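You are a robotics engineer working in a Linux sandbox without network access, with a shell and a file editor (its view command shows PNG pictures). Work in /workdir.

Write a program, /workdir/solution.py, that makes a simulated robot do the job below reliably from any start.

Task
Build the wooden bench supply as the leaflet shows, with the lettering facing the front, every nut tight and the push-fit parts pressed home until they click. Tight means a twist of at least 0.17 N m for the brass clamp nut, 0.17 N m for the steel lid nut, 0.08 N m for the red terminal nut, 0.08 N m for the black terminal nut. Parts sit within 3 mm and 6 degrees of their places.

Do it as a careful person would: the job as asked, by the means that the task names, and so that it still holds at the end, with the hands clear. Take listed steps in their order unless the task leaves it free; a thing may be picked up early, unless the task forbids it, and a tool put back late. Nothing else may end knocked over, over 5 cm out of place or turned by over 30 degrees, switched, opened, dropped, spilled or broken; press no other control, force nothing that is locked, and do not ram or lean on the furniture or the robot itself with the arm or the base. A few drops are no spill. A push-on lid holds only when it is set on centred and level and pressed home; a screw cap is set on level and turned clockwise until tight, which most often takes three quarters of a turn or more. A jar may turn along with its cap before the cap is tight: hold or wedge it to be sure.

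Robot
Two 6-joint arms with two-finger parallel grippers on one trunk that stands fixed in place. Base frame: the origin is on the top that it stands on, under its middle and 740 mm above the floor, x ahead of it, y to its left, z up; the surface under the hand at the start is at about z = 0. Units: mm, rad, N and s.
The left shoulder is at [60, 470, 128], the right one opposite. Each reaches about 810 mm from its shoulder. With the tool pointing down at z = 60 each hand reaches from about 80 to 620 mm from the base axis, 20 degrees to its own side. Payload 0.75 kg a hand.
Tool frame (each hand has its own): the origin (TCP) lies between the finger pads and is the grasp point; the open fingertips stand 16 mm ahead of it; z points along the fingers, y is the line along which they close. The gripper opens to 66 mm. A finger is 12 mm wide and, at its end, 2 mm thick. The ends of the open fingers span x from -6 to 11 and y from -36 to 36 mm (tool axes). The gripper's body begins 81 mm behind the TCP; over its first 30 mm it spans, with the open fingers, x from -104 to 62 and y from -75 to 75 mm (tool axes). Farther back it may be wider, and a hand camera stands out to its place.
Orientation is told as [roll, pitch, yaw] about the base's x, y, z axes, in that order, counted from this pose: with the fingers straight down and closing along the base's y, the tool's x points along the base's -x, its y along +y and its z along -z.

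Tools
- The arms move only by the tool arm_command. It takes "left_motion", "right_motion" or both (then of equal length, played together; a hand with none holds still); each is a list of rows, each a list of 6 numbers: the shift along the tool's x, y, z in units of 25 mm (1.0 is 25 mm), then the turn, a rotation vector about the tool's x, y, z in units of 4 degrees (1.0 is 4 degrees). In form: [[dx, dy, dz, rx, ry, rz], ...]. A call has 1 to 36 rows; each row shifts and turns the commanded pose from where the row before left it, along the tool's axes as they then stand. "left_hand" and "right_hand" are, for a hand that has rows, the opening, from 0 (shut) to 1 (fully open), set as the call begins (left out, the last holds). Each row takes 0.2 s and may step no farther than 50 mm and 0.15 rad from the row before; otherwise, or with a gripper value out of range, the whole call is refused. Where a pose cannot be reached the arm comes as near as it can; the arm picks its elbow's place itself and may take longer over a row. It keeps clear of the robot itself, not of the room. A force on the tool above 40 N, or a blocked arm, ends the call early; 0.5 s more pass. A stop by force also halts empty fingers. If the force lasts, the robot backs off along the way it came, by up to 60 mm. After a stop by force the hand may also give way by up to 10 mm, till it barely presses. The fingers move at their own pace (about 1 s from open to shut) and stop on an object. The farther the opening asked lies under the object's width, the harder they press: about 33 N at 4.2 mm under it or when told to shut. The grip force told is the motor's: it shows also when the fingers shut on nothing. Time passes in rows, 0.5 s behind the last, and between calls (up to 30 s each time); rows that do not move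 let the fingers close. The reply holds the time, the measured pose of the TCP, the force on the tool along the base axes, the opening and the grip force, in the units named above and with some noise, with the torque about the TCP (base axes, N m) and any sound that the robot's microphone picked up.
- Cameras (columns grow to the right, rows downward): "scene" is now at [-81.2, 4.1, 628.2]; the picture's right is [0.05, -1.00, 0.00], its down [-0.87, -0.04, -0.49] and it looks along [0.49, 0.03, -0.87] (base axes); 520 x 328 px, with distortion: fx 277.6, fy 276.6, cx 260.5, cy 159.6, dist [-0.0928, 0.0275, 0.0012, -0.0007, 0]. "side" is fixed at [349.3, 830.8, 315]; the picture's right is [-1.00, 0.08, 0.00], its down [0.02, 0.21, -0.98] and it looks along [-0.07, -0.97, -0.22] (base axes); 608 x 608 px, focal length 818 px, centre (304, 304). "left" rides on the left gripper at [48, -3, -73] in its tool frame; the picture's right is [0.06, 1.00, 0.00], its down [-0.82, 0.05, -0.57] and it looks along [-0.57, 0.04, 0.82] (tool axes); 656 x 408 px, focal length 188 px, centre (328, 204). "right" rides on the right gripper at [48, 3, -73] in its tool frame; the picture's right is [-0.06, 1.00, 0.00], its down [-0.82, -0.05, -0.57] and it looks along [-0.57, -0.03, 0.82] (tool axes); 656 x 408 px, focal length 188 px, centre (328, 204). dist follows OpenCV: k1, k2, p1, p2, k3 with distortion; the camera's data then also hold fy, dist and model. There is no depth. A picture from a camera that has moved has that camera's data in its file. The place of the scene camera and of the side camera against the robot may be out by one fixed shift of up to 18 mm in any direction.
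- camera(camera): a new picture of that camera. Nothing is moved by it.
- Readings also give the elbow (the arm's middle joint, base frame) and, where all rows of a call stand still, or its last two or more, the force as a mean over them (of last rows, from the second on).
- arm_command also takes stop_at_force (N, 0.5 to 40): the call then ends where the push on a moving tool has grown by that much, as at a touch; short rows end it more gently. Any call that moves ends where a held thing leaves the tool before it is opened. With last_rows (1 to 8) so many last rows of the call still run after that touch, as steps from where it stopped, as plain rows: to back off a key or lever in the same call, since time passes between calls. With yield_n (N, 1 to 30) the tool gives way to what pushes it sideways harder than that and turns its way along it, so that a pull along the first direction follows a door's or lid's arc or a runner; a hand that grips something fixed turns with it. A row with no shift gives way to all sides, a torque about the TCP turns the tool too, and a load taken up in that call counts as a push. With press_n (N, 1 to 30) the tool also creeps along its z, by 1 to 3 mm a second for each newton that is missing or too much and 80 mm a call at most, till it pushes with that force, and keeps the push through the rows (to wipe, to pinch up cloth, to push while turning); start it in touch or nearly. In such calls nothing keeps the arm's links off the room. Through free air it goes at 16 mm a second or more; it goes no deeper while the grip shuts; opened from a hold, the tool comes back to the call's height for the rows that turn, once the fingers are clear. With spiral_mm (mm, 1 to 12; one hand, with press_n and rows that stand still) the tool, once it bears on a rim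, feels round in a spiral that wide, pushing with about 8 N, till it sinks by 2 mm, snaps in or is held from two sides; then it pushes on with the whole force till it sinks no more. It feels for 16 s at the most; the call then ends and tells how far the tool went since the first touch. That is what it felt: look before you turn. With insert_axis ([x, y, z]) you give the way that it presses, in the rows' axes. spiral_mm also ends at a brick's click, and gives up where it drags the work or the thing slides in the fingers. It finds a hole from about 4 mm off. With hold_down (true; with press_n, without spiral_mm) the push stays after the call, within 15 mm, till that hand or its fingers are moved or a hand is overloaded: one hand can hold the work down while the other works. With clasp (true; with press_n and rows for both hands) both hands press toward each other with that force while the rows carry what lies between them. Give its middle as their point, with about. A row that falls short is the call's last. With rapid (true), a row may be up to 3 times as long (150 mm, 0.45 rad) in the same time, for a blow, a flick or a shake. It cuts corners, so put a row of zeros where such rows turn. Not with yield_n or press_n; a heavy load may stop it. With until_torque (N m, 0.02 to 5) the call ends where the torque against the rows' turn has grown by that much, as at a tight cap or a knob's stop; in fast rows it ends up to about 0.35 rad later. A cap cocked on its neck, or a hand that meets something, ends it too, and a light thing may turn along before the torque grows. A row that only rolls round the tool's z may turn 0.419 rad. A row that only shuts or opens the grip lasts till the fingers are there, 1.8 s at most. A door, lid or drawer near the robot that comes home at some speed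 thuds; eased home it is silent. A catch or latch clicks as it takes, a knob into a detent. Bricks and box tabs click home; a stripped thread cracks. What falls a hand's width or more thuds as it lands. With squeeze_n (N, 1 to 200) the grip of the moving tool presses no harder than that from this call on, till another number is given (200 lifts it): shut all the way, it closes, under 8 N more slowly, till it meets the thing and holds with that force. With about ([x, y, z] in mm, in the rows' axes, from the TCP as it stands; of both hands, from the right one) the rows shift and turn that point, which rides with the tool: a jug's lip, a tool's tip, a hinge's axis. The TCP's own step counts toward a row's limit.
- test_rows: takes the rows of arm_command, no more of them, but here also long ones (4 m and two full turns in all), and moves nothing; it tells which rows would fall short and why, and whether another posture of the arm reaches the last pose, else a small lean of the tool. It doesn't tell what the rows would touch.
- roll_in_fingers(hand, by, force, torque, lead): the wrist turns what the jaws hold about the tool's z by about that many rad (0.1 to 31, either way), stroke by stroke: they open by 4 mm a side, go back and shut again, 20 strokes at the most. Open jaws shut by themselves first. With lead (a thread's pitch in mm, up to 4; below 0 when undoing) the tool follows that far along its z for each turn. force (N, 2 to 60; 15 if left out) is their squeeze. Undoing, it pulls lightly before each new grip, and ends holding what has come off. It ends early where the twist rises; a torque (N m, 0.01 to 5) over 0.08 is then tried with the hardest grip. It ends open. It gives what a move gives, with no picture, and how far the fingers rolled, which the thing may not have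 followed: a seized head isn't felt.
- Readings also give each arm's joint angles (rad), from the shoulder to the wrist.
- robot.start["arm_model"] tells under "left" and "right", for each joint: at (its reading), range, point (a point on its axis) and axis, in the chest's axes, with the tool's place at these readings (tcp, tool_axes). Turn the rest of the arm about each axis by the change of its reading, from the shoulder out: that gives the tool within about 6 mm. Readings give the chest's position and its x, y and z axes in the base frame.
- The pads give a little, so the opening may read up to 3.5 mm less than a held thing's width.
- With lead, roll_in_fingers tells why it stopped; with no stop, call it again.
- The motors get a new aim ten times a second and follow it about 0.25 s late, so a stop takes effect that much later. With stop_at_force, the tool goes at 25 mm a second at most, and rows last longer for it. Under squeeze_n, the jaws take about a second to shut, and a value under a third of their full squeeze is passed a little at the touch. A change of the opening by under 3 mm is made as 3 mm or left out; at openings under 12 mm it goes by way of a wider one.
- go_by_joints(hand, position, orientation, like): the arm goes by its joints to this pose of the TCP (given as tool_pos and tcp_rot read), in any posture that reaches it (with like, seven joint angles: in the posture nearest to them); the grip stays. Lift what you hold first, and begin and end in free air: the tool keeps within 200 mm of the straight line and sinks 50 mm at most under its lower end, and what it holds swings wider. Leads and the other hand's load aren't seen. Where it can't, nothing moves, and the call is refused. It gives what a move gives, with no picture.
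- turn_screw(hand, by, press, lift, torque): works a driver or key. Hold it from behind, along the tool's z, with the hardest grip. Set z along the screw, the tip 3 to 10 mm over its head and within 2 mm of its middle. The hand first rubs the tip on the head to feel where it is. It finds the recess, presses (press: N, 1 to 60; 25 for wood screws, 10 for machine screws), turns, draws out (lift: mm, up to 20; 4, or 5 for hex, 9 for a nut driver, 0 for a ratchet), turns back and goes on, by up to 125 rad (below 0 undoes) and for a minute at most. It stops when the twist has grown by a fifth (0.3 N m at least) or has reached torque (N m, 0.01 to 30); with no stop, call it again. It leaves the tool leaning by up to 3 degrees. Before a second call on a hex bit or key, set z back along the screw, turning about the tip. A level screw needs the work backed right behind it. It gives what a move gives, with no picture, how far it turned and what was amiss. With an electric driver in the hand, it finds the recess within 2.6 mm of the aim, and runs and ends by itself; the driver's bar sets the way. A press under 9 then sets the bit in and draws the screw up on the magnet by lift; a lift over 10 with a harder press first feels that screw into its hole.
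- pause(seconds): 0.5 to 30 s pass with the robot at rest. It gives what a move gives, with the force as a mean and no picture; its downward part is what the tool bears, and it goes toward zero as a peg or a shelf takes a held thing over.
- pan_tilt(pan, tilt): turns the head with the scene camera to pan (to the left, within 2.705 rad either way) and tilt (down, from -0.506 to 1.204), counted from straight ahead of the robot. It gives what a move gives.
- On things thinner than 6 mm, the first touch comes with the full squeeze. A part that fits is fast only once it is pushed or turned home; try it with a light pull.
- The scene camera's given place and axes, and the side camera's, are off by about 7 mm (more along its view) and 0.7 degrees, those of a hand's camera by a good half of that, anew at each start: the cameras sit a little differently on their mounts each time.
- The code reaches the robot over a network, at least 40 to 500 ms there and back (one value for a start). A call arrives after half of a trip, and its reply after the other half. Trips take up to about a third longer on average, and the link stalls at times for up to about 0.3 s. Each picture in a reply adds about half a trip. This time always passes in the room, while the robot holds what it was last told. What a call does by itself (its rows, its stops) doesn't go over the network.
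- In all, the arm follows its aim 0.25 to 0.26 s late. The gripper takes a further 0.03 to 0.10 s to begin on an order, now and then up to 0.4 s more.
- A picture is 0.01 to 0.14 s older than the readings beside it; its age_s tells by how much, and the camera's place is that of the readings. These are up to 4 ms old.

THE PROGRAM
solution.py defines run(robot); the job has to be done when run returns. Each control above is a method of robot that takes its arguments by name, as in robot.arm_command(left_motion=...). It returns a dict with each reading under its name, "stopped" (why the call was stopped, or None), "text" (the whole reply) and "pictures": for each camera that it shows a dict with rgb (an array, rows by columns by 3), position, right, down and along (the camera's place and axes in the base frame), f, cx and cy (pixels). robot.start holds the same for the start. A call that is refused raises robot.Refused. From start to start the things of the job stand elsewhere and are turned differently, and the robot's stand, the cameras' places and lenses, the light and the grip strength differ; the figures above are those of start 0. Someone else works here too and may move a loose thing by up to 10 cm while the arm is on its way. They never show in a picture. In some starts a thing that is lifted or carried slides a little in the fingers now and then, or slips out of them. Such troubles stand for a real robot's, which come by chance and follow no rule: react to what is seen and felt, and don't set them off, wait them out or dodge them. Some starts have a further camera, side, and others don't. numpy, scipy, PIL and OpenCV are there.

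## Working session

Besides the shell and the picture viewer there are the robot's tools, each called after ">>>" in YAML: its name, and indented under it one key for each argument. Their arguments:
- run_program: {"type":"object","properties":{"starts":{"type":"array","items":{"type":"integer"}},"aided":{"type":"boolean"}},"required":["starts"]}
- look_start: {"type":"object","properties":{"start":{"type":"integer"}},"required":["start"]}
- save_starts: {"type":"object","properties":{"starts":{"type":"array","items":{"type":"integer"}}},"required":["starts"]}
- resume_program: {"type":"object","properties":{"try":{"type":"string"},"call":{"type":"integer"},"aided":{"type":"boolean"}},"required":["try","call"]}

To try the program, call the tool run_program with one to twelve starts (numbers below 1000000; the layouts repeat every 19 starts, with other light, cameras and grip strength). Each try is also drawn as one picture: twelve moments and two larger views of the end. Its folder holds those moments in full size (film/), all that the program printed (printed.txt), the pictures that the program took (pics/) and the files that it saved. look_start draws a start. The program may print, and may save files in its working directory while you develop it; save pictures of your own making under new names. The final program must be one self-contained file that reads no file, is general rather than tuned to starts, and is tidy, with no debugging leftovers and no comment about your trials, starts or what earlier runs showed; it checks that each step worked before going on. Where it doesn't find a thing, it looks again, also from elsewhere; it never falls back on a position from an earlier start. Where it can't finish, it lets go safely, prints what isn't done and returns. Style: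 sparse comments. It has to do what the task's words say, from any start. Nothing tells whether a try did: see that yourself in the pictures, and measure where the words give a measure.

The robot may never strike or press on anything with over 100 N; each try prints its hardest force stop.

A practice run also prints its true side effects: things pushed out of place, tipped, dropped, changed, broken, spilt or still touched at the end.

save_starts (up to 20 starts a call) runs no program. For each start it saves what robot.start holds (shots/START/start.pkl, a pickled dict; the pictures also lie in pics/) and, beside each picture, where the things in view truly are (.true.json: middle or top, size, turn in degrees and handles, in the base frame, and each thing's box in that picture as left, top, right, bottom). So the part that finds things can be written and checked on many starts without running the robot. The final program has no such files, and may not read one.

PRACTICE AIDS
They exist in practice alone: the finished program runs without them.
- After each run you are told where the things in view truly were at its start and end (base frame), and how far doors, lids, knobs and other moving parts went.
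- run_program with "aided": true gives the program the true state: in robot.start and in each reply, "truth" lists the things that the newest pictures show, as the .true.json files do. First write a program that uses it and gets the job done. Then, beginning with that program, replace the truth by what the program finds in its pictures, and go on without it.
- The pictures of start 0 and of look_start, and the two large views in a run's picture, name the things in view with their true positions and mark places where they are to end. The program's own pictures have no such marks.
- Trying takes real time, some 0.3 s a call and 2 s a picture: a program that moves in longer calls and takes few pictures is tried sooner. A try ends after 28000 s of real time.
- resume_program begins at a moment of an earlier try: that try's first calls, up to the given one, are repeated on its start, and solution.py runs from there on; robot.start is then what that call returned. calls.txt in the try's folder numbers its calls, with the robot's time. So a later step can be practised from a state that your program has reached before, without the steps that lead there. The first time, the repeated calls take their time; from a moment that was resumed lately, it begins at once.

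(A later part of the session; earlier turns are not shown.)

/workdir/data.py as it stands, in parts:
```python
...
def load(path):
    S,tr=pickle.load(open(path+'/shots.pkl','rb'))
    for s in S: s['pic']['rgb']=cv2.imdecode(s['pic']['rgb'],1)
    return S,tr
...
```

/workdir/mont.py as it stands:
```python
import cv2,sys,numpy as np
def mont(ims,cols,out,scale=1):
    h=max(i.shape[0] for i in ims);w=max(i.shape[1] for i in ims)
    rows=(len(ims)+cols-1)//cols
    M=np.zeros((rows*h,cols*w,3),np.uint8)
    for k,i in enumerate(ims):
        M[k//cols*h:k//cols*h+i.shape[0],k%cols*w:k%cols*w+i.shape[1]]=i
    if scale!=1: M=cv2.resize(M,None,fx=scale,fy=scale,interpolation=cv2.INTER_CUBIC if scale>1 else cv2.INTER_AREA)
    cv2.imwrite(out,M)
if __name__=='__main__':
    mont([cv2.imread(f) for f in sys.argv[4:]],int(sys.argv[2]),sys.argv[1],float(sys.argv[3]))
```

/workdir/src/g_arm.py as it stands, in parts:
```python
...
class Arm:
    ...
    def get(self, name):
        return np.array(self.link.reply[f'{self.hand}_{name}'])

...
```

```bash
cd /workdir && cat fitall.py dev.py data.py xdev.py e2.py e3.py; python3 tools_truth.py | head -60
```

```text
from data import *
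import sys
NS=lambda p:type('P',(),p)
def lid(p):
    p=NS(p);t=p.t;D=(70,85,75)
    cuts=[(p.v0,p.v1,-p.vh+p.vy,p.vh+p.vy),(p.o0,p.o1,-p.oh+p.vy,p.oh+p.vy),(p.s0,p.s1,-p.sh+p.vy,p.sh+p.vy)]
    s=[];x=-75
    for x0,x1,y0,y1 in cuts:
        s+=[box(x,x0,-85,85,0,t,WOOD),box(x0,x1,-85,y0,0,t,WOOD),box(x0,x1,y1,85,0,t,WOOD)];x=x1
    s+=[box(x,75,-85,85,0,t,WOOD)]
    s+=[decal(circle(k*p.hx,p.hy,p.hr,12),t,BLACK) for k in(-1,1)]
    s+=[box(-p.bx,p.bx,p.by-p.bw,p.by+p.bw,p.b0,p.b1,PINE)]+[box(k*p.l0,k*p.l1,p.by-p.lw,p.by+p.lw,t,p.b0,PINE) for k in(-1,1)]
    for x,c in((p.rx,RED),(p.kx,BLACK)): s+=[rod(x,p.py,p.wr,t,p.wh,c),rod(x,p.py,p.pr,p.wh,p.ph,BRASS,n=12)]
    s+=[rod(p.qx,p.py,p.nr,t,p.nh,STEEL,n=12),rod(p.qx,p.py,p.qr,p.nh,p.qh,STEEL,n=12)]
    return Shape(s)
LID=dict(t=4,v0=-57,v1=-12,vh=13.5,vy=-8,o0=-1,o1=19,oh=6.5,s0=37,s1=50,sh=10,hx=54,hy=62,hr=3,bx=30,by=38,bw=6,b0=24,b1=34,l0=20,l1=30,lw=5,rx=-46,kx=-4,py=-56,wr=8,wh=6,pr=2.2,ph=18,qx=46,nr=6,nh=6,qr=3,qh=18)
def board(p):
    p=NS(p);t=p.t;a=np.linspace(-p.sa,p.sa,5)*DEG
    s=[box(-52,52,-21,21,0,t,GREEN),box(p.b0,p.b1,p.b2,p.b3,t,p.bh,BLUE),box(p.c0,p.c1,p.c2,p.c3,t,p.ch,BLACK),
       decal(np.r_[[(p.cx,0)],np.c_[p.cx-p.sr*np.cos(a),p.sr*np.sin(a)]],t,WHITE)]
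    s+=[decal(circle(k*p.hx,k*p.hy,p.hr,10),t,(70,85,75),weight=.5) for k in(-1,1)]
    s+=[decal(circle(x,p.py,p.pr,8),t,BLACK,2,weight=.5) for x in(p.cx-p.cp,p.cx+p.cp,p.sx-p.sp,p.sx+p.sp)]
    return Shape(s)
BOARD=dict(t=1.6,b0=-5,b1=5,b2=-19,b3=-3,bh=15.6,c0=-5,c1=5,c2=5,c3=16,ch=7,cx=-22,sr=14.5,sa=37,hx=46,hy=12,hr=2.2,pr=1,py=0,cp=5,sx=23.3,sp=13)
def sink(p):
    p=NS(p);s=[box(-p.w,p.w,p.y0,p.y1,0,p.h,STEEL),box(-5,5,p.ry,p.y0,2,p.rh,BLACK,weight=0)]
    s+=[box(k*(p.w-p.ft)/2-p.ft,k*(p.w-p.ft)/2+p.ft,p.y1,p.y2,0,p.h,STEEL) for k in range(-2,3)]
    s+=[rod(k*p.px,p.py,p.pr,-p.pl,0,STEEL,n=8) for k in(-1,1)]
    return Shape(s)
SINK=dict(w=16,y0=-4,y1=0,y2=9,h=30,ry=-9,rh=16,ft=.8,px=13,py=0,pr=.8,pl=5)
def cap(p):
    p=NS(p);a=p.sa
    return Shape([rod(0,0,p.r,0,p.h,NAVY,n=24),decal(circle(0,0,p.tr),p.h,STEEL),box(-p.r-.1,-p.r+1,-a,a,p.s0,p.h-.5,WHITE)]+[rod(k*p.px,0,p.pr,-p.pl,0,STEEL,n=8) for k in(-1,1)])
CAP=dict(r=11,h=30,tr=9,sa=4,s0=3.5,px=5,pr=.8,pl=5)
def plug(p,c):
    p=NS(p);R=lambda a,b:rectangle(-a,a,-b,b)
    return [box(-p.cx,p.cx,-p.cy,p.cy,0,p.ch,c),box(-p.bx,p.bx,-p.by,p.by,-p.b0,0,BLACK),prism(R(p.bx-p.k,p.by-p.k),-p.b1,-p.b0,BLACK,R(p.bx,p.by))]
def switch(p):
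    s=plug(p,RED);p=NS(p)
    return Shape(s+[Solid([(-p.rx,-p.ry,p.ch-1),(p.rx,-p.ry,p.ch-1),(p.rx,p.ry,p.ch-1),(-p.rx,p.ry,p.ch-1)],[(-p.rx,-p.ry,p.r0),(p.rx,-p.ry,p.r0),(p.rx,p.ry,p.r1),(-p.rx,p.ry,p.r1)],RED)])
SWITCH=dict(cx=8,cy=11,ch=8,bx=6.3,by=9.5,b0=10.5,b1=12,k=1,rx=6,ry=9,r0=8.3,r1=12)
def outlet(p): return Shape(plug(p,BLUE))
OUTLET=dict(cx=12,cy=8,ch=8,bx=10,by=6,b0=11.5,b1=13,k=1)
def volt(p):
    s=plug(p,BLACK);p=NS(p)
    return Shape(s+[decal(rectangle(-p.dx,p.dx,p.d0,p.d1),p.ch,(75,35,38),weight=.3),decal(rectangle(-p.wx,p.wx,p.w0,p.w1),p.ch,WHITE)])
VOLT=dict(cx=24.5,cy=15,ch=9,bx=22.5,by=13,b0=12.5,b1=14,k=1,dx=21,d0=-10,d1=11,wx=21,w0=-13.5,w1=-11)
def nut(c): return lambda p:Shape([rod(0,0,p['r'],0,p['h'],c)]+([decal(circle(0,0,p['hr'],12),p['h'],BLACK)] if 'hr' in p else []))
def ring(p):
    p=NS(p);return Shape([rod(0,0,p.r,p.z0,p.z1,COPPER,n=28),rod(0,0,p.r,p.z1,30,COPPER,top=p.rt,n=28,weight=.5),rod(0,0,p.rt,0,p.z0,COPPER,top=p.r,n=28,weight=.5),decal(circle(0,0,p.hr),30,(40,30,25))])
RING=dict(r=28.2,z0=3,z1=27,rt=25,hr=8.5)
def disc(p):
    p=NS(p);return Shape([rod(0,0,p.r,0,p.t,STEEL,n=28),rod(0,0,p.br,p.t,p.h,STEEL,weight=.5),decal(circle(0,0,p.hr,12),p.h,(90,65,45))])
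DISC=dict(r=21.5,t=2.5,br=9.5,h=4,hr=3.2)
def rack(p):
    p=NS(p);s=[box(-p.w,p.w,p.y0,p.y1,0,6,PINE),box(-p.w,p.e1,p.e0,p.y0,0,6,PINE),box(-p.fx,p.fx,p.f0,p.f1,6,p.fh,(62,62,72))]
    s+=[box(k*p.k0,k*p.k1,p.k2,p.k3,6,p.kh,PINE) for k in(-1,1)]
    s+=[box(-p.rx,p.rx,y+k*p.r0,y+k*p.r1,6,p.rh,PINE) for k in(-1,1) for y in(0,45)]
    s+=[box(-69.5,69.5,y-1.5,y+1.5,6,66,c) for y,c in((0,(200,190,165)),(45,(35,35,35)))]
    s+=[rod(p.dx,p.dy,21.5,16,18.5,STEEL)]
    return Shape(s)
RACK=dict(w=58,y0=-181,y1=58,e0=-238,e1=0,fx=49,f0=-147,f1=-123,fh=13,k0=27,k1=36,k2=-76,k3=-42,kh=18,rx=42,r0=2,r1=8,rh=22,dx=-28,dy=-210)
RX=lambda a,z,y=0:shift(0,y,z)@spin(X,a)
JOBS=dict(lid=(lid,LID,'supply lid',np.eye(4)),board=(board,BOARD,'board',np.eye(4)),sink=(sink,SINK,'sink',shift(0,12.5,9)@spin(X,103)@shift(z=0)@shift(0,0,0)),capac=(cap,CAP,'capac',RX(90,11,12.5)),
 switch=(switch,SWITCH,'switch',shift(0,0,7.7)@spin(Y,82)),outlet=(outlet,OUTLET,'outlet',shift(0,-2,7.8)@spin(X,79)),volt=(volt,VOLT,'voltm',shift(z=14)),
 brass=(nut(BRASS),dict(r=12,h=16,hr=3),'brass',np.eye(4)),nut=(nut(STEEL),dict(r=11,h=15,hr=2.6),'lid nut',np.eye(4)),knob=(nut(WHITE),dict(r=11,h=17),'knob',np.eye(4)),
 ring=(ring,RING,'ring',np.eye(4)),disc=(disc,DISC,'disc',shift(z=16)),panel=(rack,RACK,'cream',np.eye(4)))
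JOBS['sink']=(sink,SINK,'sink',shift(0,0,9)@spin(X,103)@shift(0,0,-12.5))
if __name__=='__main__':
 ims=[]
 for tag in sys.argv[1:]:
    make,P,name,rest=JOBS[tag];obs=[];print('==',tag)
    for st in(15,7):
        V=views(f'runs/013_start{st}',tag);tr=pickle.load(open(f'runs/013_start{st}/truth.pkl','rb'));t=named(tr,name) if tag!='nut' else min([t for t in tr if name in t['name']],key=lambda t:t['centre'][1])
        sh=make(P);x,y=t['centre'][:2]
        if tag in('lid','panel'): G=[tpose(t)@shift(a,b) for a in(-6,0,6) for b in(-6,0,6)]
        else:
            M=Mosaic(V,t['centre'][2],(x-80,x+80,y-80,y+80),1.5);G=[g for s_,g in M.search(sh,rest,range(0,360,10),3) if norm(g[:2,3]-(x,y))<25]
            if tag=='sink':G=[tpose(t)@shift(a,b)@rest for a in(-4,0,4) for b in(-4,0,4)]
        F=max((Fit(sh,V,g,belief(5,(2,2,10)),spans=(8,4,2)) for g in G),key=lambda F:F.score);print(st,'%.2f'%F.score,gap6(rest,inv(tpose(t))@F.pose)*[1,1,1,57,57,57],t['tilt'])
        obs.append([V,F.pose,()])
    P=fit_params(make,dict(P),[k for k in P if k not in('ry','rh') or tag!='sink'],obs,2,rounds=6,span=3,pose_prior=lambda T:belief(5,(2,2,10)))
    for V,T,_ in obs: print('z',T[2,3].round(2),'tilt',tilt_of(T[:3,2]).round(1))
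    ims+=[overlay(v,[(make(P),obs[0][1])],size=380) for v in (obs[0][0]*2)[:7:2]]
 mont(ims,4,'v/a.png')
import glob,pickle,json,time
for _f in sorted(glob.glob('/workdir/src/*.py')): exec(compile(open(_f).read(),_f,'exec'))
from mont import mont
np.set_printoptions(precision=2,suppress=True,linewidth=170)
def overlay(view,items,scale=3,roi=None,pad=14,flip=True,size=None,label=None):
    "items: list of (shape,T) or (shape,T,others)"
    os_=[Outline(view,it[0],it[1],it[2] if len(it)>2 else (),1.0) for it in items]
    uvs=[view.project(apply(it[1],o.points)) for o,it in zip(os_,items)]
    if roi is None:
        u=uvs[0] if len(uvs) and len(uvs[0]) else np.array([[0,0],view.size])
        lo=np.maximum(u.min(0)-pad,0).astype(int);hi=np.minimum(u.max(0)+pad,view.size).astype(int)
    else: lo,hi=np.array(roi[:2]),np.array(roi[2:])
    if size: scale=size/max(hi-lo)
    im=np.clip(view.rgb[lo[1]:hi[1],lo[0]:hi[0],::-1],0,255).astype(np.uint8)
    im=cv2.resize(im,None,fx=scale,fy=scale,interpolation=cv2.INTER_CUBIC)
    for k,uv in enumerate(uvs):
        for p in np.rint((uv-lo+.5)*scale-.5).astype(int):
            if 0<=p[0]<im.shape[1] and 0<=p[1]<im.shape[0]: cv2.circle(im,tuple(p),0 if scale<5 else 1,[(0,255,255),(255,0,255),(255,255,0),(0,255,0)][k%4],-1)
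    im=np.ascontiguousarray(im[::-1,::-1]) if flip else im
    if label: cv2.putText(im,str(label),(3,14),0,.5,(0,0,0),3);cv2.putText(im,str(label),(3,14),0,.5,(255,255,255),1)
    return im
def rough_blind(v):
    dark=(cv2.GaussianBlur(v.rgb,(0,0),1).max(2)<75).astype(np.uint8)
    dark=cv2.morphologyEx(dark,cv2.MORPH_OPEN,np.ones((3,3)))
    m=np.zeros_like(dark)
    for poly in ([(0,205),(90,195),(180,195),(268,168),(274,190),(215,380),(200,408),(0,408)],[(656,205),(566,195),(476,195),(388,168),(382,190),(441,380),(456,408),(656,408)]):
        cv2.fillPoly(m,[np.array(poly)],1)
    v.blind=cv2.dilate(m,np.ones((9,9)))
def fit_params(make,params,free,obs,prior_sd=1.0,rounds=3,span=2,pose_prior=None):
    """obs: list of [views,T,others]; refines poses and params jointly"""
    p0=dict(params)
    for it in range(rounds):
        shape=make(params);alts=[make({**params,k:params[k]+0.05}) for k in free]
        H=np.eye(len(free))/prior_sd**2;g=np.array([(p0[k]-params[k])/prior_sd**2 for k in free])
        sc=[]
        for ob in obs:
            pr=belief(20,8) if pose_prior is None else pose_prior(ob[1])
            F=Fit(shape,ob[0],ob[1],pr,ob[2],spans=(span+1,span),spacing=1.5);ob[1]=T=F.pose;sc.append(F.score)
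            A=[];W=[];R=[]
            for o in F.outlines:
                off,w,J=o.pull(T,0.5*span)
                Jp=np.array([(((o.on(a)-o.points)@T[:3,:3].T)*J[:,:3]).sum(1)/0.05 for a in alts]).T
                A.append(np.c_[J,Jp]);W.append(w);R.append(off)
            if not A: continue
            A=np.vstack(A);W=np.concatenate(W);R=np.concatenate(R)
            M=A.T@(A*W[:,None]);b=A.T@(W*R);M[:6,:6]+=pr
            K=M[6:,:6]@np.linalg.inv(M[:6,:6]);H+=M[6:,6:]-K@M[:6,6:];g+=b[6:]-K@b[:6]
        d=np.linalg.solve(H,g)
        for k,x in zip(free,d): params[k]=params[k]+x
    sd=np.sqrt(np.diag(np.linalg.inv(H)))
    print('score',np.array(sc));print(', '.join(f'{k}={params[k]:.2f}({s:.2f})' for k,s in zip(free,sd)))
    return params
from dev import *
def rpose(r,h): return frame(r[h+'_tool_pos'],Rotation.from_euler('xyz',r[h+'_tcp_rot']).as_matrix()@DOWN)
def load(path):
    S,tr=pickle.load(open(path+'/shots.pkl','rb'))
    for s in S: s['pic']['rgb']=cv2.imdecode(s['pic']['rgb'],1)
    return S,tr
def tpose(t): return shift(*t['centre'][:2])@spin(Z,t['yaw'])
def mask(v,T,gap):
    uv=np.mgrid[2:408:4,2:656:4][::-1].reshape(2,-1).T
    hit=cast_all(v,[(fingers(gap),T)],uv)[3].reshape(102,164)>=0
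    v.blind=cv2.resize(cv2.dilate(hit.astype(np.uint8),np.ones((3,3))),(656,408),interpolation=cv2.INTER_NEAREST)
def balance(views):
    M=Mosaic(views,0,step=6);g=M.rgb[M.seen];g=g[(g[:,1]>g[:,0]*1.05)&(g[:,1]>g[:,2]*.97)&(g.min(1)>50)];return np.float32(MAT/np.median(g,0))
def views12(st):
    S,tr=load(f'runs/012_start{st}');C=pickle.load(open(f'v/cal{st}.pkl','rb'))[0];V=[]
    for s,c in zip(S[1:],C):
        if s['tag']=='gap': continue
        v=View(s['pic']);v.pose=c[2];v.hand=s['h'];mask(v,c[3],66);V.append(v)
    for h in SIDE:
        g=balance([v for v in V if v.hand==h])
        for v in V:
            if v.hand==h: v.rgb*=g
    return V,tr
def crop(v,c,half,size=300):
    u=v.project(np.array(c,float));z=apply(inv(v.pose),c)[2];r=half*v.f/z
    M=np.array([[-size/2/r,0,size/2+u[0]*size/2/r],[0,-size/2/r,size/2+u[1]*size/2/r]])
    return np.clip(cv2.warpAffine(v.rgb,M,(size,size),flags=cv2.INTER_CUBIC),0,255).astype(np.uint8)[...,::-1].copy()
def nearest(V,c,n,r=20):
    V=[v for v in V if v.sees(v.project(np.array(c)+r*np.array([[0,0,0],[1,0,0],[-1,0,0],[0,1,0],[0,-1,0]]))).all()]
    return sorted(V,key=lambda v:norm(v.pose[:3,3]-c))[:n]
def named(tr,n): return [t for t in tr if n in t['name']][0]
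def rectify(v,T,x0,x1,y0,y1,z,s=8,grid=10):
    x,y=np.meshgrid(np.arange(x0,x1,1/s),np.arange(y1,y0,-1/s));uv=v.project(apply(T,np.dstack([x,y,x*0+z]))).astype(np.float32)
    im=np.clip(cv2.remap(v.rgb,uv,None,cv2.INTER_CUBIC),0,255).astype(np.uint8)[...,::-1].copy()
    if grid:
        for a in range(int(np.ceil(x0/grid))*grid,int(x1),grid):
            cv2.putText(im,str(a),(int((a-x0)*s)-8,10),0,.33,(0,255,255),1)
            for b in range(int(np.ceil(y0/grid))*grid,int(y1),grid): cv2.drawMarker(im,(int((a-x0)*s),int((y1-b)*s)),(0,255,255),0,4)
        for b in range(int(np.ceil(y0/grid))*grid,int(y1),grid): cv2.putText(im,str(b),(0,int((y1-b)*s)+3),0,.33,(0,255,255),1)
    return im
def unpack(d):
    v=View(dict(rgb=cv2.imdecode(d['png'],1),f=d['f'],cx=d['centre'][0]+.5,cy=d['centre'][1]+.5,position=d['pose'][:3,3],right=d['pose'][:3,0],down=d['pose'][:3,1],along=d['pose'][:3,2]),d['gains'])
    v.tool,v.gap,v.tag,v.hand=d['tool'],d['gap'],d['tag'],d['h'];v.hide([(fingers(v.gap),v.tool)]);return v
def views(path,tag=None): return [unpack(d) for d in pickle.load(open(path+'/views.pkl','rb')) if tag is None or d['tag']==tag]
np.set_printoptions(precision=1,suppress=True,linewidth=170)
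import pickle,os
def pack(v,tag):
    return dict(tag=tag,h=v.arm.hand,png=cv2.imencode('.png',np.clip(v.rgb/v.arm.gains,0,255).round().astype(np.uint8))[1],gains=v.arm.gains,pose=v.pose,tool=v.tool,gap=v.gap,f=v.f,centre=v.centre)
np.set_printoptions(precision=1,suppress=True,linewidth=170)
import pickle
EYE=unit([-.35,0,.94])
def eye_pose(hand,target,distance,lean_out,lean_side,turn):
    yaw=heading(np.asarray(target)-shoulder(hand))
    R=rot(Z*yaw*DEG)@rot(-Y*lean_out*DEG)@rot(X*lean_side*DEG)@rot(Z*turn*DEG)@DOWN@lean(EYE,Z)
    return frame(target-R@(EYE*distance+[48,0,-73]),R)
def run(robot):
    L=Link(robot);S=[]
    tr={t['name']:t for t in robot.start['truth']}
    c=np.array(tr['plywood supply case']['centre'],float);c[2]=30
    def shot(a,tag):
        p=L.picture(a.hand if a else 'scene');p=dict(p,rgb=cv2.imencode('.png',p['rgb'])[1])
        S.append(dict(tag=tag,h=a and a.hand,pic=p,r={k:v for k,v in L.reply.items() if k not in('pictures','truth')}))
    A={h:Arm(L,h) for h in SIDE}
    home=lambda h:tool((200,-SIDE[h]*400,230),SIDE[h]*40)
    for h,a in A.items(): a.move(home(h))
    L.call('pan_tilt',pan=0.0,tilt=1.0);shot(None,'scene')
    for h,a in A.items():
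        s=SIDE[h]
        for g in(12,38,66): a.grip(g);shot(a,'gap')
        for d,o,sd,t in[(280,25,0,0),(230,15,0,-70),(275,35,20,-110),(260,40,-20,-40),(215,10,0,20),(260,45,15,50),(240,15,-20,100),(250,25,20,130),(230,30,-15,0)]:
            T=within_reach(h,eye_pose(h,c,d,o,s*sd,s*t))
            if slack(h,T)<0 or T[2,3]<125: print('skip',h,d,o,sd,t,T[:3,3],slack(h,T));continue
            a.move(T);shot(a,'case')
        for x,y,yaw in[(150,60,0),(300,60,0),(430,60,0),(430,220,0),(430,380,0),(290,380,0),(290,220,0),(150,220,0),(200,330,90),(160,160,150)]:
            T=within_reach(h,tool((x,-s*y,165),s*yaw,-10))
            if slack(h,T)<0: print('skip',h,x,y,slack(h,T));continue
            a.move(T);shot(a,'survey')
        a.move(home(h))
    pickle.dump((S,robot.start['truth']),open('shots.pkl','wb'))
def run(robot):
    L=Link(robot);A=[Arm(L,h) for h in SIDE];S=[]
    case,V=calibrate(L,A,Shape(case_solids()))
    for a in A: a.gains=a.gains*white_balance([v for v in V if v.arm is a]);print(a.offsets*1000,gap6(np.eye(4),a.mount),a.gains)
    tr=robot.start['truth'];get=lambda n:[np.array(t['centre'],float) for t in tr if n in t['name']]
    boxes=[(inv(shift(*t['centre'][:2])@spin(Z,t['yaw'])),np.array(t['size'])/2 if t['tilt']<5 else np.full(3,max(t['size'])/2),t['foot_top_z'][1]) for t in tr]
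    boxes.append((inv(shift(*get('cream')[0][:2])@shift(-90)),(150,60,0),25))
    body=np.array([(x,y,-76) for x in(-25,0,25) for y in range(-80,81,10)]+[(x,y,-70) for x in(35,50,65) for y in(-22,0,22)]+[(x,y,-98) for x in range(-110,-20,15) for y in(-35,0,35)]+[(x,s*y,z) for s in(-1,1) for x,y,z in[(0,34,17),(8,34,17),(-10,45,-5),(12,45,-5),(-18,57,-29),(17,57,-29),(-27,60,-54),(28,60,-54)]])
    def clear(T):
        P=apply(T,body)
        if P[:,2].min()<14: return False
        return not any(((np.abs(apply(B,P)[:,:2])<np.array(s[:2])+12).all(1)&(P[:,2]<top+10)).any() for B,s,top in boxes)
    def around(a,tag,c,places):
        for d,o,sd,t in places:
            for dd in range(d,d+120,8):
                T=eye_pose(a.hand,c,dd,o,sd,t)
                if clear(T): break
            U=within_reach(a.hand,frame((*T[:2,3],max(T[2,3],140)),T))
            if slack(a.hand,T)<0 or slack(a.hand,U)<0 or not clear(T): print('skip',tag,o,sd,t);continue
            a.move(U);a.move(T,pace=20);L.call('pause',seconds=.5);S.append(pack(a.look(),tag));a.move(U)
    P=[(105,0,0,0),(105,10,0,90),(105,20,0,-90),(100,40,0,0),(100,10,35,40),(100,10,-35,-40),(105,-10,0,150)]
    l,r=A
    for n in('board','sink','capac'): around(l,n,get(n)[0],P)
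    around(l,'brass',get('brass')[0],P[:3]);around(l,'ring',get('ring')[0],P[:2]+[(110,45,0,0)]);around(l,'disc',get('disc')[0],P[:2]+[(110,45,0,0)])
    around(l,'panel',get('cream')[0]+[20,0,0],[(170,40,0,0),(170,20,0,90),(170,10,0,150),(170,20,25,-90),(170,20,-25,-90)])
    l.move(home('left'))
    around(r,'lid',get('supply lid')[0],[(170,0,0,0),(170,20,0,90),(170,20,0,-90),(170,50,0,0),(170,20,40,30),(170,20,-40,-30)])
    around(r,'nut',min(get('lid nut'),key=lambda c:c[1]),P[:4])
    for n in('volt','switch','outlet'): around(r,n,get(n+'m' if n=='volt' else n)[0],P)
    around(r,'knob',get('knob')[0],P[:4])
    r.move(home('right'))
    pickle.dump(S+[pack(v,'case') for v in V[:0]],open('views.pkl','wb'));pickle.dump(tr,open('truth.pkl','wb'))
plywood supply case [150.0, 170.0, 92.0]
    0 [278, -5, 46] yaw -94 tilt 0 [0, 92] 
    1 [221, 48, 46] yaw -84 tilt 0 [0, 92] 
    2 [335, -59, 46] yaw -89 tilt 0 [0, 92] 
    3 [335, 50, 46] yaw -85 tilt 0 [0, 92] 
    4 [331, -64, 46] yaw -92 tilt 0 [0, 92] 
    5 [266, -36, 46] yaw -88 tilt 0 [0, 92] 
    6 [355, -65, 46] yaw -95 tilt 0 [0, 92] 
    7 [301, -66, 46] yaw -89 tilt 0 [0, 92] 
    8 [190, -75, 46] yaw 90 tilt 0 [0, 92] 
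    9 [207, -68, 46] yaw -84 tilt 0 [0, 92] 
    10 [295, -56, 46] yaw -97 tilt 0 [0, 92] 
    11 [194, -85, 46] yaw -70 tilt 0 [0, 92] 
    12 [355, 52, 46] yaw -95 tilt 0 [0, 92] 
    13 [249, -5, 46] yaw -95 tilt 0 [0, 92] 
    14 [319, -47, 46] yaw -89 tilt 0 [0, 92] 
    15 [312, 49, 46] yaw -96 tilt 0 [0, 92] 
    16 [296, -12, 46] yaw -88 tilt 0 [0, 92] 
    17 [326, 30, 46] yaw -81 tilt 0 [0, 92] 
    18 [355, 16, 46] yaw -79 tilt 0 [0, 92] 
ring transformer [57.0, 56.0, 30.0]
    0 [138, 317, 15] yaw -79 tilt 0 [0, 30] 
    1 [334, 398, 15] yaw -108 tilt 0 [0, 30] 
    2 [138, -23, 15] yaw -125 tilt 0 [0, 30] 
    3 [188, 87, 15] yaw -100 tilt 0 [0, 30] 
    4 [151, -17, 15] yaw -96 tilt 0 [0, 30] 
    5 [121, 315, 15] yaw -114 tilt 0 [0, 30] 
    6 [182, 78, 15] yaw -131 tilt 0 [0, 30] 
    7 [153, 69, 15] yaw -88 tilt 0 [0, 30] 
    8 [109, 58, 15] yaw -107 tilt 0 [0, 30] 
    9 [103, 79, 15] yaw -63 tilt 0 [0, 30] 
    10 [230, 90, 15] yaw -85 tilt 0 [0, 30] 
    11 [214, 277, 15] yaw -62 tilt 0 [0, 30] 
    12 [215, 128, 15] yaw -78 tilt 0 [0, 30] 
    13 [48, 103, 15] yaw -171 tilt 0 [0, 30] 
    14 [92, 65, 15] yaw 101 tilt 0 [0, 30] 
    15 [168, 66, 15] yaw -78 tilt 0 [0, 30] 
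    16 [148, 286, 15] yaw -91 tilt 0 [0, 30] 
    17 [218, 173, 15] yaw -109 tilt 0 [0, 30] 
    18 [195, 177, 15] yaw -118 tilt 0 [0, 30] 
steel clamp disc [44.0, 42.0, 4.0]
    0 [223, 221, 18] yaw -90 tilt 0 [16, 20] 
    1 [189, 278, 18] yaw -88 tilt 0 [16, 20] 
    2 [273, 171, 18] yaw -90 tilt 0 [16, 20] 
    3 [277, 308, 18] yaw -92 tilt 0 [16, 20] 
    4 [273, 171, 18] yaw -90 tilt 0 [16, 20] 
    5 [235, 213, 18] yaw -91 tilt 0 [16, 20] 
    6 [268, 190, 18] yaw -91 tilt 0 [16, 20] 
    7 [245, 185, 18] yaw -87 tilt 0 [16, 20] 
    8 [203, 164, 18] yaw -89 tilt 0 [16, 20] 
    9 [179, 214, 18] yaw -89 tilt 0 [16, 20] 
    10 [273, 171, 18] yaw -90 tilt 0 [16, 20] 
    11 [173, 171, 18] yaw -90 tilt 0 [16, 20] 
    12 [272, 311, 18] yaw -90 tilt 0 [16, 20] 
    13 [223, 221, 18] yaw -90 tilt 2 [15, 21] 
    14 [278, 173, 18] yaw -88 tilt 0 [16, 20] 
    15 [289, 277, 18] yaw -87 tilt 0 [16, 20] 
    16 [223, 221, 18] yaw -90 tilt 0 [16, 20] 
    17 [273, 271, 18] yaw -90 tilt 0 [16, 20] 
    18 [273, 271, 18] yaw -90 tilt 0 [16, 20] 
```

View /workdir/start0/pics/000_scene.png

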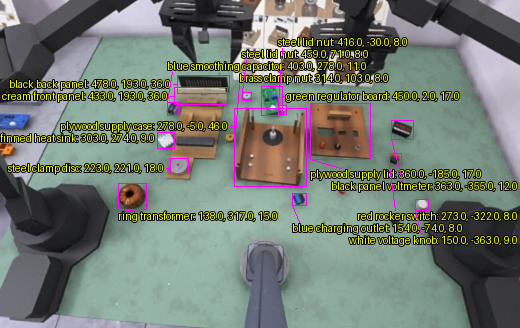

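```bash
cd /workdir && python3 - <<'E'
import json,glob
import numpy as np
names=None
for st in range(19):
    tr={}
    for f in glob.glob(f'shots/{st}/pics/*.true.json')+glob.glob(f'shots/{st}/*.true.json'):
        d=json.load(open(f))
        L=d if isinstance(d,list) else d.get('things',d)
        for t in L: tr[(t['name'],tuple(t['centre']))]=t
    out=[]
    for (n,c),t in sorted(tr.items()):
        s={'plywood supply case':'CASE','ring transformer':'ring','steel clamp disc':'disc','brass clamp nut':'brass','green regulator board':'board','finned heat sink':'sink','blue smoothing capacitor':'cap','black back panel':'back','cream front panel':'front','plywood supply lid':'lid','steel lid nut':'nut','black panel voltmeter':'volt','blue charging outlet':'outlet','red rocker switch':'switch','white voltage knob':'knob'}.get(n,None)
        if s and s not in('back','disc'): out.append(f"{s}({c[0]:.0f},{c[1]:.0f}"+(f",y{t['yaw']:.0f}" if s in('CASE','lid','board','sink','cap','volt','outlet','switch') else '')+')')
    print(st,' '.join(out))
E
ls runs/003*/pics | head -30; ls v | head -50
```

```text
0 volt(363,-355,y-114) outlet(154,-74,y-159) cap(403,278,y75) brass(314,103) front(433,193) sink(303,274,y-49) board(450,2,y12) CASE(278,-5,y-94) lid(360,-185,y-91) switch(273,-322,y151) ring(138,317) nut(416,-30) nut(459,71) knob(150,-363)
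1 volt(140,-73,y-20) outlet(232,-329,y-15) cap(388,64,y-18) brass(248,161) front(399,258) sink(507,304,y140) board(173,269,y94) CASE(221,48,y-84) lid(325,-145,y-100) switch(342,91,y-105) ring(334,398) nut(355,-11) nut(381,157) knob(73,-171)
2 volt(138,-154,y170) outlet(155,-213,y-60) cap(220,227,y53) brass(321,53) front(483,144) sink(416,58,y179) board(379,262,y98) CASE(335,-59,y-89) lid(439,-286,y134) switch(84,-257,y71) ring(138,-23) nut(469,-116) nut(494,-26) knob(525,-109)
3 volt(269,-382,y164) outlet(264,-264,y-74) cap(443,207,y-26) brass(297,169) front(486,273) sink(208,170,y-89) board(177,235,y-12) CASE(335,50,y-85) lid(399,-144,y-91) switch(246,-128,y-122) ring(188,87) nut(463,124) nut(485,0) knob(362,-305)
4 volt(93,-309,y26) outlet(197,-162,y-141) cap(180,191,y143) brass(385,55) front(483,143) sink(266,250,y165) board(486,-106,y67) CASE(331,-64,y-92) lid(440,-276,y-179) switch(227,-468,y-69) ring(151,-17) nut(462,-134) nut(480,5) knob(186,-228)
5 volt(160,-356,y1) outlet(256,-358,y1) cap(483,-25,y-45) brass(345,82) front(445,181) sink(387,287,y76) board(125,198,y-2) CASE(266,-36,y-88) lid(396,-236,y-91) switch(132,-79,y-154) ring(121,315) nut(434,-91) nut(458,61) knob(426,15)
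6 volt(148,-199,y113) outlet(239,-245,y-151) cap(293,259,y-127) brass(229,-16) front(478,159) sink(273,104,y-40) board(424,268,y-97) CASE(355,-65,y-95) lid(385,-293,y-179) switch(437,-441,y96) ring(182,78) nut(484,-79) nut(531,-51) knob(89,-215)
7 volt(227,-265,y16) outlet(115,-353,y114) cap(191,267,y-45) brass(238,64) front(456,170) sink(259,234,y3) board(130,174,y-130) CASE(301,-66,y-89) lid(396,-333,y-88) switch(305,-218,y-47) ring(153,69) nut(375,-204) nut(384,40) knob(54,-68)
8 volt(231,-441,y20) outlet(106,-325,y-74) cap(551,118,y32) brass(276,33) front(413,141) sink(218,265,y122) board(325,120,y155) CASE(190,-75,y90) lid(372,-378,y164) switch(253,-232,y82) ring(109,58) nut(346,-92) nut(427,-155) knob(33,-273)
9 volt(195,-245,y-142) outlet(258,-336,y-112) cap(448,38,y92) brass(205,73) front(390,192) sink(349,39,y-113) board(123,252,y-113) CASE(207,-68,y-84) lid(372,-276,y-177) switch(331,-127,y117) ring(103,79) nut(407,-108) nut(420,-47) knob(56,-216)
10 volt(512,-94,y-14) outlet(343,-232,y48) cap(195,233,y-38) brass(446,18) front(483,144) sink(482,251,y-35) board(599,181,y110) CASE(295,-56,y-97) lid(411,-384,y13) switch(179,-315,y-7) ring(230,90) nut(454,-214) nut(507,34) knob(284,-210)
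11 volt(430,-5,y88) outlet(109,-218,y-141) cap(441,-68,y109) brass(227,51) front(383,143) sink(78,146,y-33) board(494,175,y64) CASE(194,-85,y-70) lid(360,-334,y16) switch(353,-191,y-40) ring(214,277) nut(363,-127) nut(382,0) knob(330,17)
12 volt(123,-283,y179) outlet(327,-294,y77) cap(622,215,y120) brass(286,176) front(482,282) sink(593,279,y32) board(175,240,y118) CASE(355,52,y-95) lid(397,-172,y-86) switch(480,-307,y-128) ring(215,128) nut(487,88) nut(514,-16) knob(81,-128)
13 volt(87,-241,y76) outlet(117,-38,y82) cap(121,219,y61) brass(370,12) front(433,193) sink(389,298,y49) board(247,243,y-1) CASE(249,-5,y-95) lid(348,-276,y-64) switch(475,-90,y-77) ring(48,103) nut(394,55) nut(406,-30) knob(114,-142)
14 volt(444,-387,y152) outlet(257,-192,y-30) cap(331,247,y72) brass(320,57) front(489,153) sink(507,-22,y131) board(366,157,y171) CASE(319,-47,y-89) lid(415,-243,y95) switch(177,-116,y163) ring(92,65) nut(447,-23) nut(496,-111) knob(220,-431)
15 volt(233,-336,y21) outlet(173,-14,y120) cap(386,356,y0) brass(348,161) front(500,259) sink(184,217,y138) board(292,350,y-21) CASE(312,49,y-96) lid(473,-217,y-92) switch(299,-223,y-180) ring(168,66) nut(442,-104) nut(452,107) knob(332,-146)
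16 volt(441,-123,y162) outlet(134,-81,y-152) cap(337,175,y70) brass(308,103) front(433,194) sink(308,-143,y106) board(553,250,y43) CASE(296,-12,y-88) lid(384,-369,y-107) switch(74,-68,y-76) ring(148,286) nut(415,-27) nut(443,28) knob(306,-198)
17 volt(279,-326,y149) outlet(529,41,y-127) cap(398,322,y95) brass(376,149) front(483,244) sink(451,230,y-5) board(329,364,y136) CASE(326,30,y-81) lid(443,-164,y-90) switch(219,-162,y-31) ring(218,173) nut(462,109) nut(525,-16) knob(112,-218)
18 volt(223,-325,y169) outlet(150,-164,y65) cap(512,130,y-38) brass(208,81) front(483,244) sink(396,341,y-80) board(261,292,y109) CASE(355,16,y-79) lid(469,-188,y84) switch(171,-228,y-104) ring(195,177) nut(412,143) nut(531,39) knob(499,-313)
000_left.json
000_left.png
000_right.json
000_right.png
000_scene.json
000_scene.png
000_side.json
000_side.png
003_left.json
003_left.png
005_left.json
005_left.png
008_left.json
008_left.png
010_left.json
010_left.png
012_left.json
012_left.png
014_left.json
014_left.png
017_left.json
017_left.png
021_scene.json
021_scene.png
a.png
an1.pkl
cal10.pkl
cal13.pkl
cal16.pkl
cal2.pkl
cal3.pkl
cal8.pkl
caseP.pkl
m1.png
m2.png
mos10.png
mos13.png
mos16.png
mos2.png
mos3.png
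mos8.png
```

```bash
cd /workdir && ls runs runs/004*/pics runs/005*/pics | head -100; cat runs/013_start15/calls.txt | head -5; ls runs/013_start15
```

```text
runs:
002_start1
003_start0
004_start0
005_start0
006_start0
007_start0
007_start16
008_start0
009_start0
010_start0
011_start0
012_start10
012_start13
012_start16
012_start2
012_start3
012_start8
013_start15
013_start7

runs/004_start0/pics:
000_left.json
000_left.png
000_right.json
000_right.png
000_scene.json
000_scene.png
000_side.json
000_side.png
005_right.json
005_right.png
007_right.json
007_right.png
009_right.json
009_right.png
011_right.json
011_right.png
014_right.json
014_right.png
016_right.json
016_right.png
018_right.json
018_right.png
021_right.json
021_right.png
023_right.json
023_right.png
025_right.json
025_right.png
028_right.json
028_right.png
030_right.json
030_right.png
032_right.json
032_right.png
034_right.json
034_right.png
037_right.json
037_right.png

runs/005_start0/pics:
000_left.json
000_left.png
000_right.json
000_right.png
000_scene.json
000_scene.png
000_side.json
000_side.png
005_right.json
005_right.png
007_right.json
007_right.png
009_right.json
009_right.png
011_right.json
011_right.png
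018_left.json
018_left.png
020_left.json
020_left.png
022_left.json
022_left.png
024_left.json
024_left.png
1 2.2 s arm_command
2 2.4 s camera
3 5.4 s arm_command
4 5.6 s camera
5 6.9 s pan_tilt
calls.txt
film
film.png
pics
printed.txt
solution.py
truth.pkl
views.pkl
```

>>> look_start:
  start: 8

```text
time_s: 0.0
left_tool_pos: [287.9, 12.2, 224.2]
left_tcp_rot: [0.021, 0.012, -0.007]
left_ft_force: [0.1, 1.0, 0.0]
left_wrist_torque: [-0.01, -0.02, 0.01]
left_finger_gap: 65.9
left_grip_force: 0.0
left_joint angles: [1.108, 0.668, 0.0, 0.571, 0.002, 1.927, 1.101]
left_elbow: [163.9, 262.2, 327.1]
right_tool_pos: [290.8, -201.5, 307.2]
right_tcp_rot: [-0.014, 0.012, 0.005]
right_ft_force: [0.3, -0.1, -0.6]
right_wrist_torque: [0.01, -0.01, 0.02]
right_finger_gap: 65.9
right_grip_force: 0.0
right_joint angles: [0.86, 0.031, 0.0, 1.267, 0.0, 1.864, 0.855]
right_elbow: [104.9, -418.0, 425.9]
chest position: [0.2, 0.1, 127.9]
chest axes: [[1.0, 0.0, 0.0], [0.0, 1.0, 0.0], [0.0, 0.0, 1.0]]
head pan, tilt: [-0.122, 1.063]
pictures: runs/014_start8/pics/000_scene.png, runs/014_start8/pics/000_right.png, runs/014_start8/pics/000_left.png, runs/014_start8/pics/000_side.png
```

View /workdir/runs/014_start8/pics/000_scene.png

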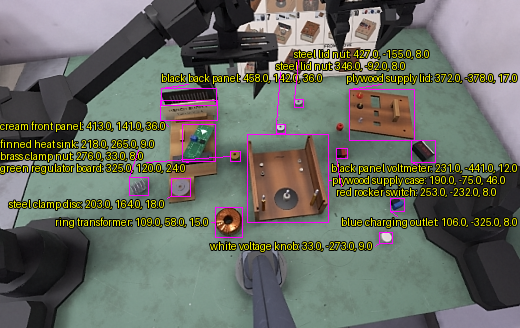

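View /workdir/runs/014_start8/pics/000_side.png

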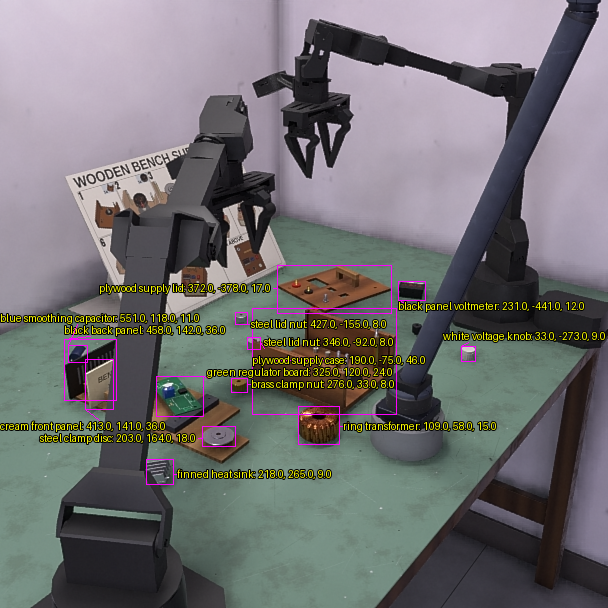

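```bash
cd /workdir && python3 - <<'E'
import glob,cv2
from mont import mont
fs=sorted(glob.glob('runs/005_start0/pics/0*_left.png'))+sorted(glob.glob('runs/005_start0/pics/0*_right.png'))
print(fs)
mont([cv2.imread(f) for f in fs],3,'v/a.png')
E
```

```text
['runs/005_start0/pics/000_left.png', 'runs/005_start0/pics/018_left.png', 'runs/005_start0/pics/020_left.png', 'runs/005_start0/pics/022_left.png', 'runs/005_start0/pics/024_left.png', 'runs/005_start0/pics/000_right.png', 'runs/005_start0/pics/005_right.png', 'runs/005_start0/pics/007_right.png', 'runs/005_start0/pics/009_right.png', 'runs/005_start0/pics/011_right.png']
```

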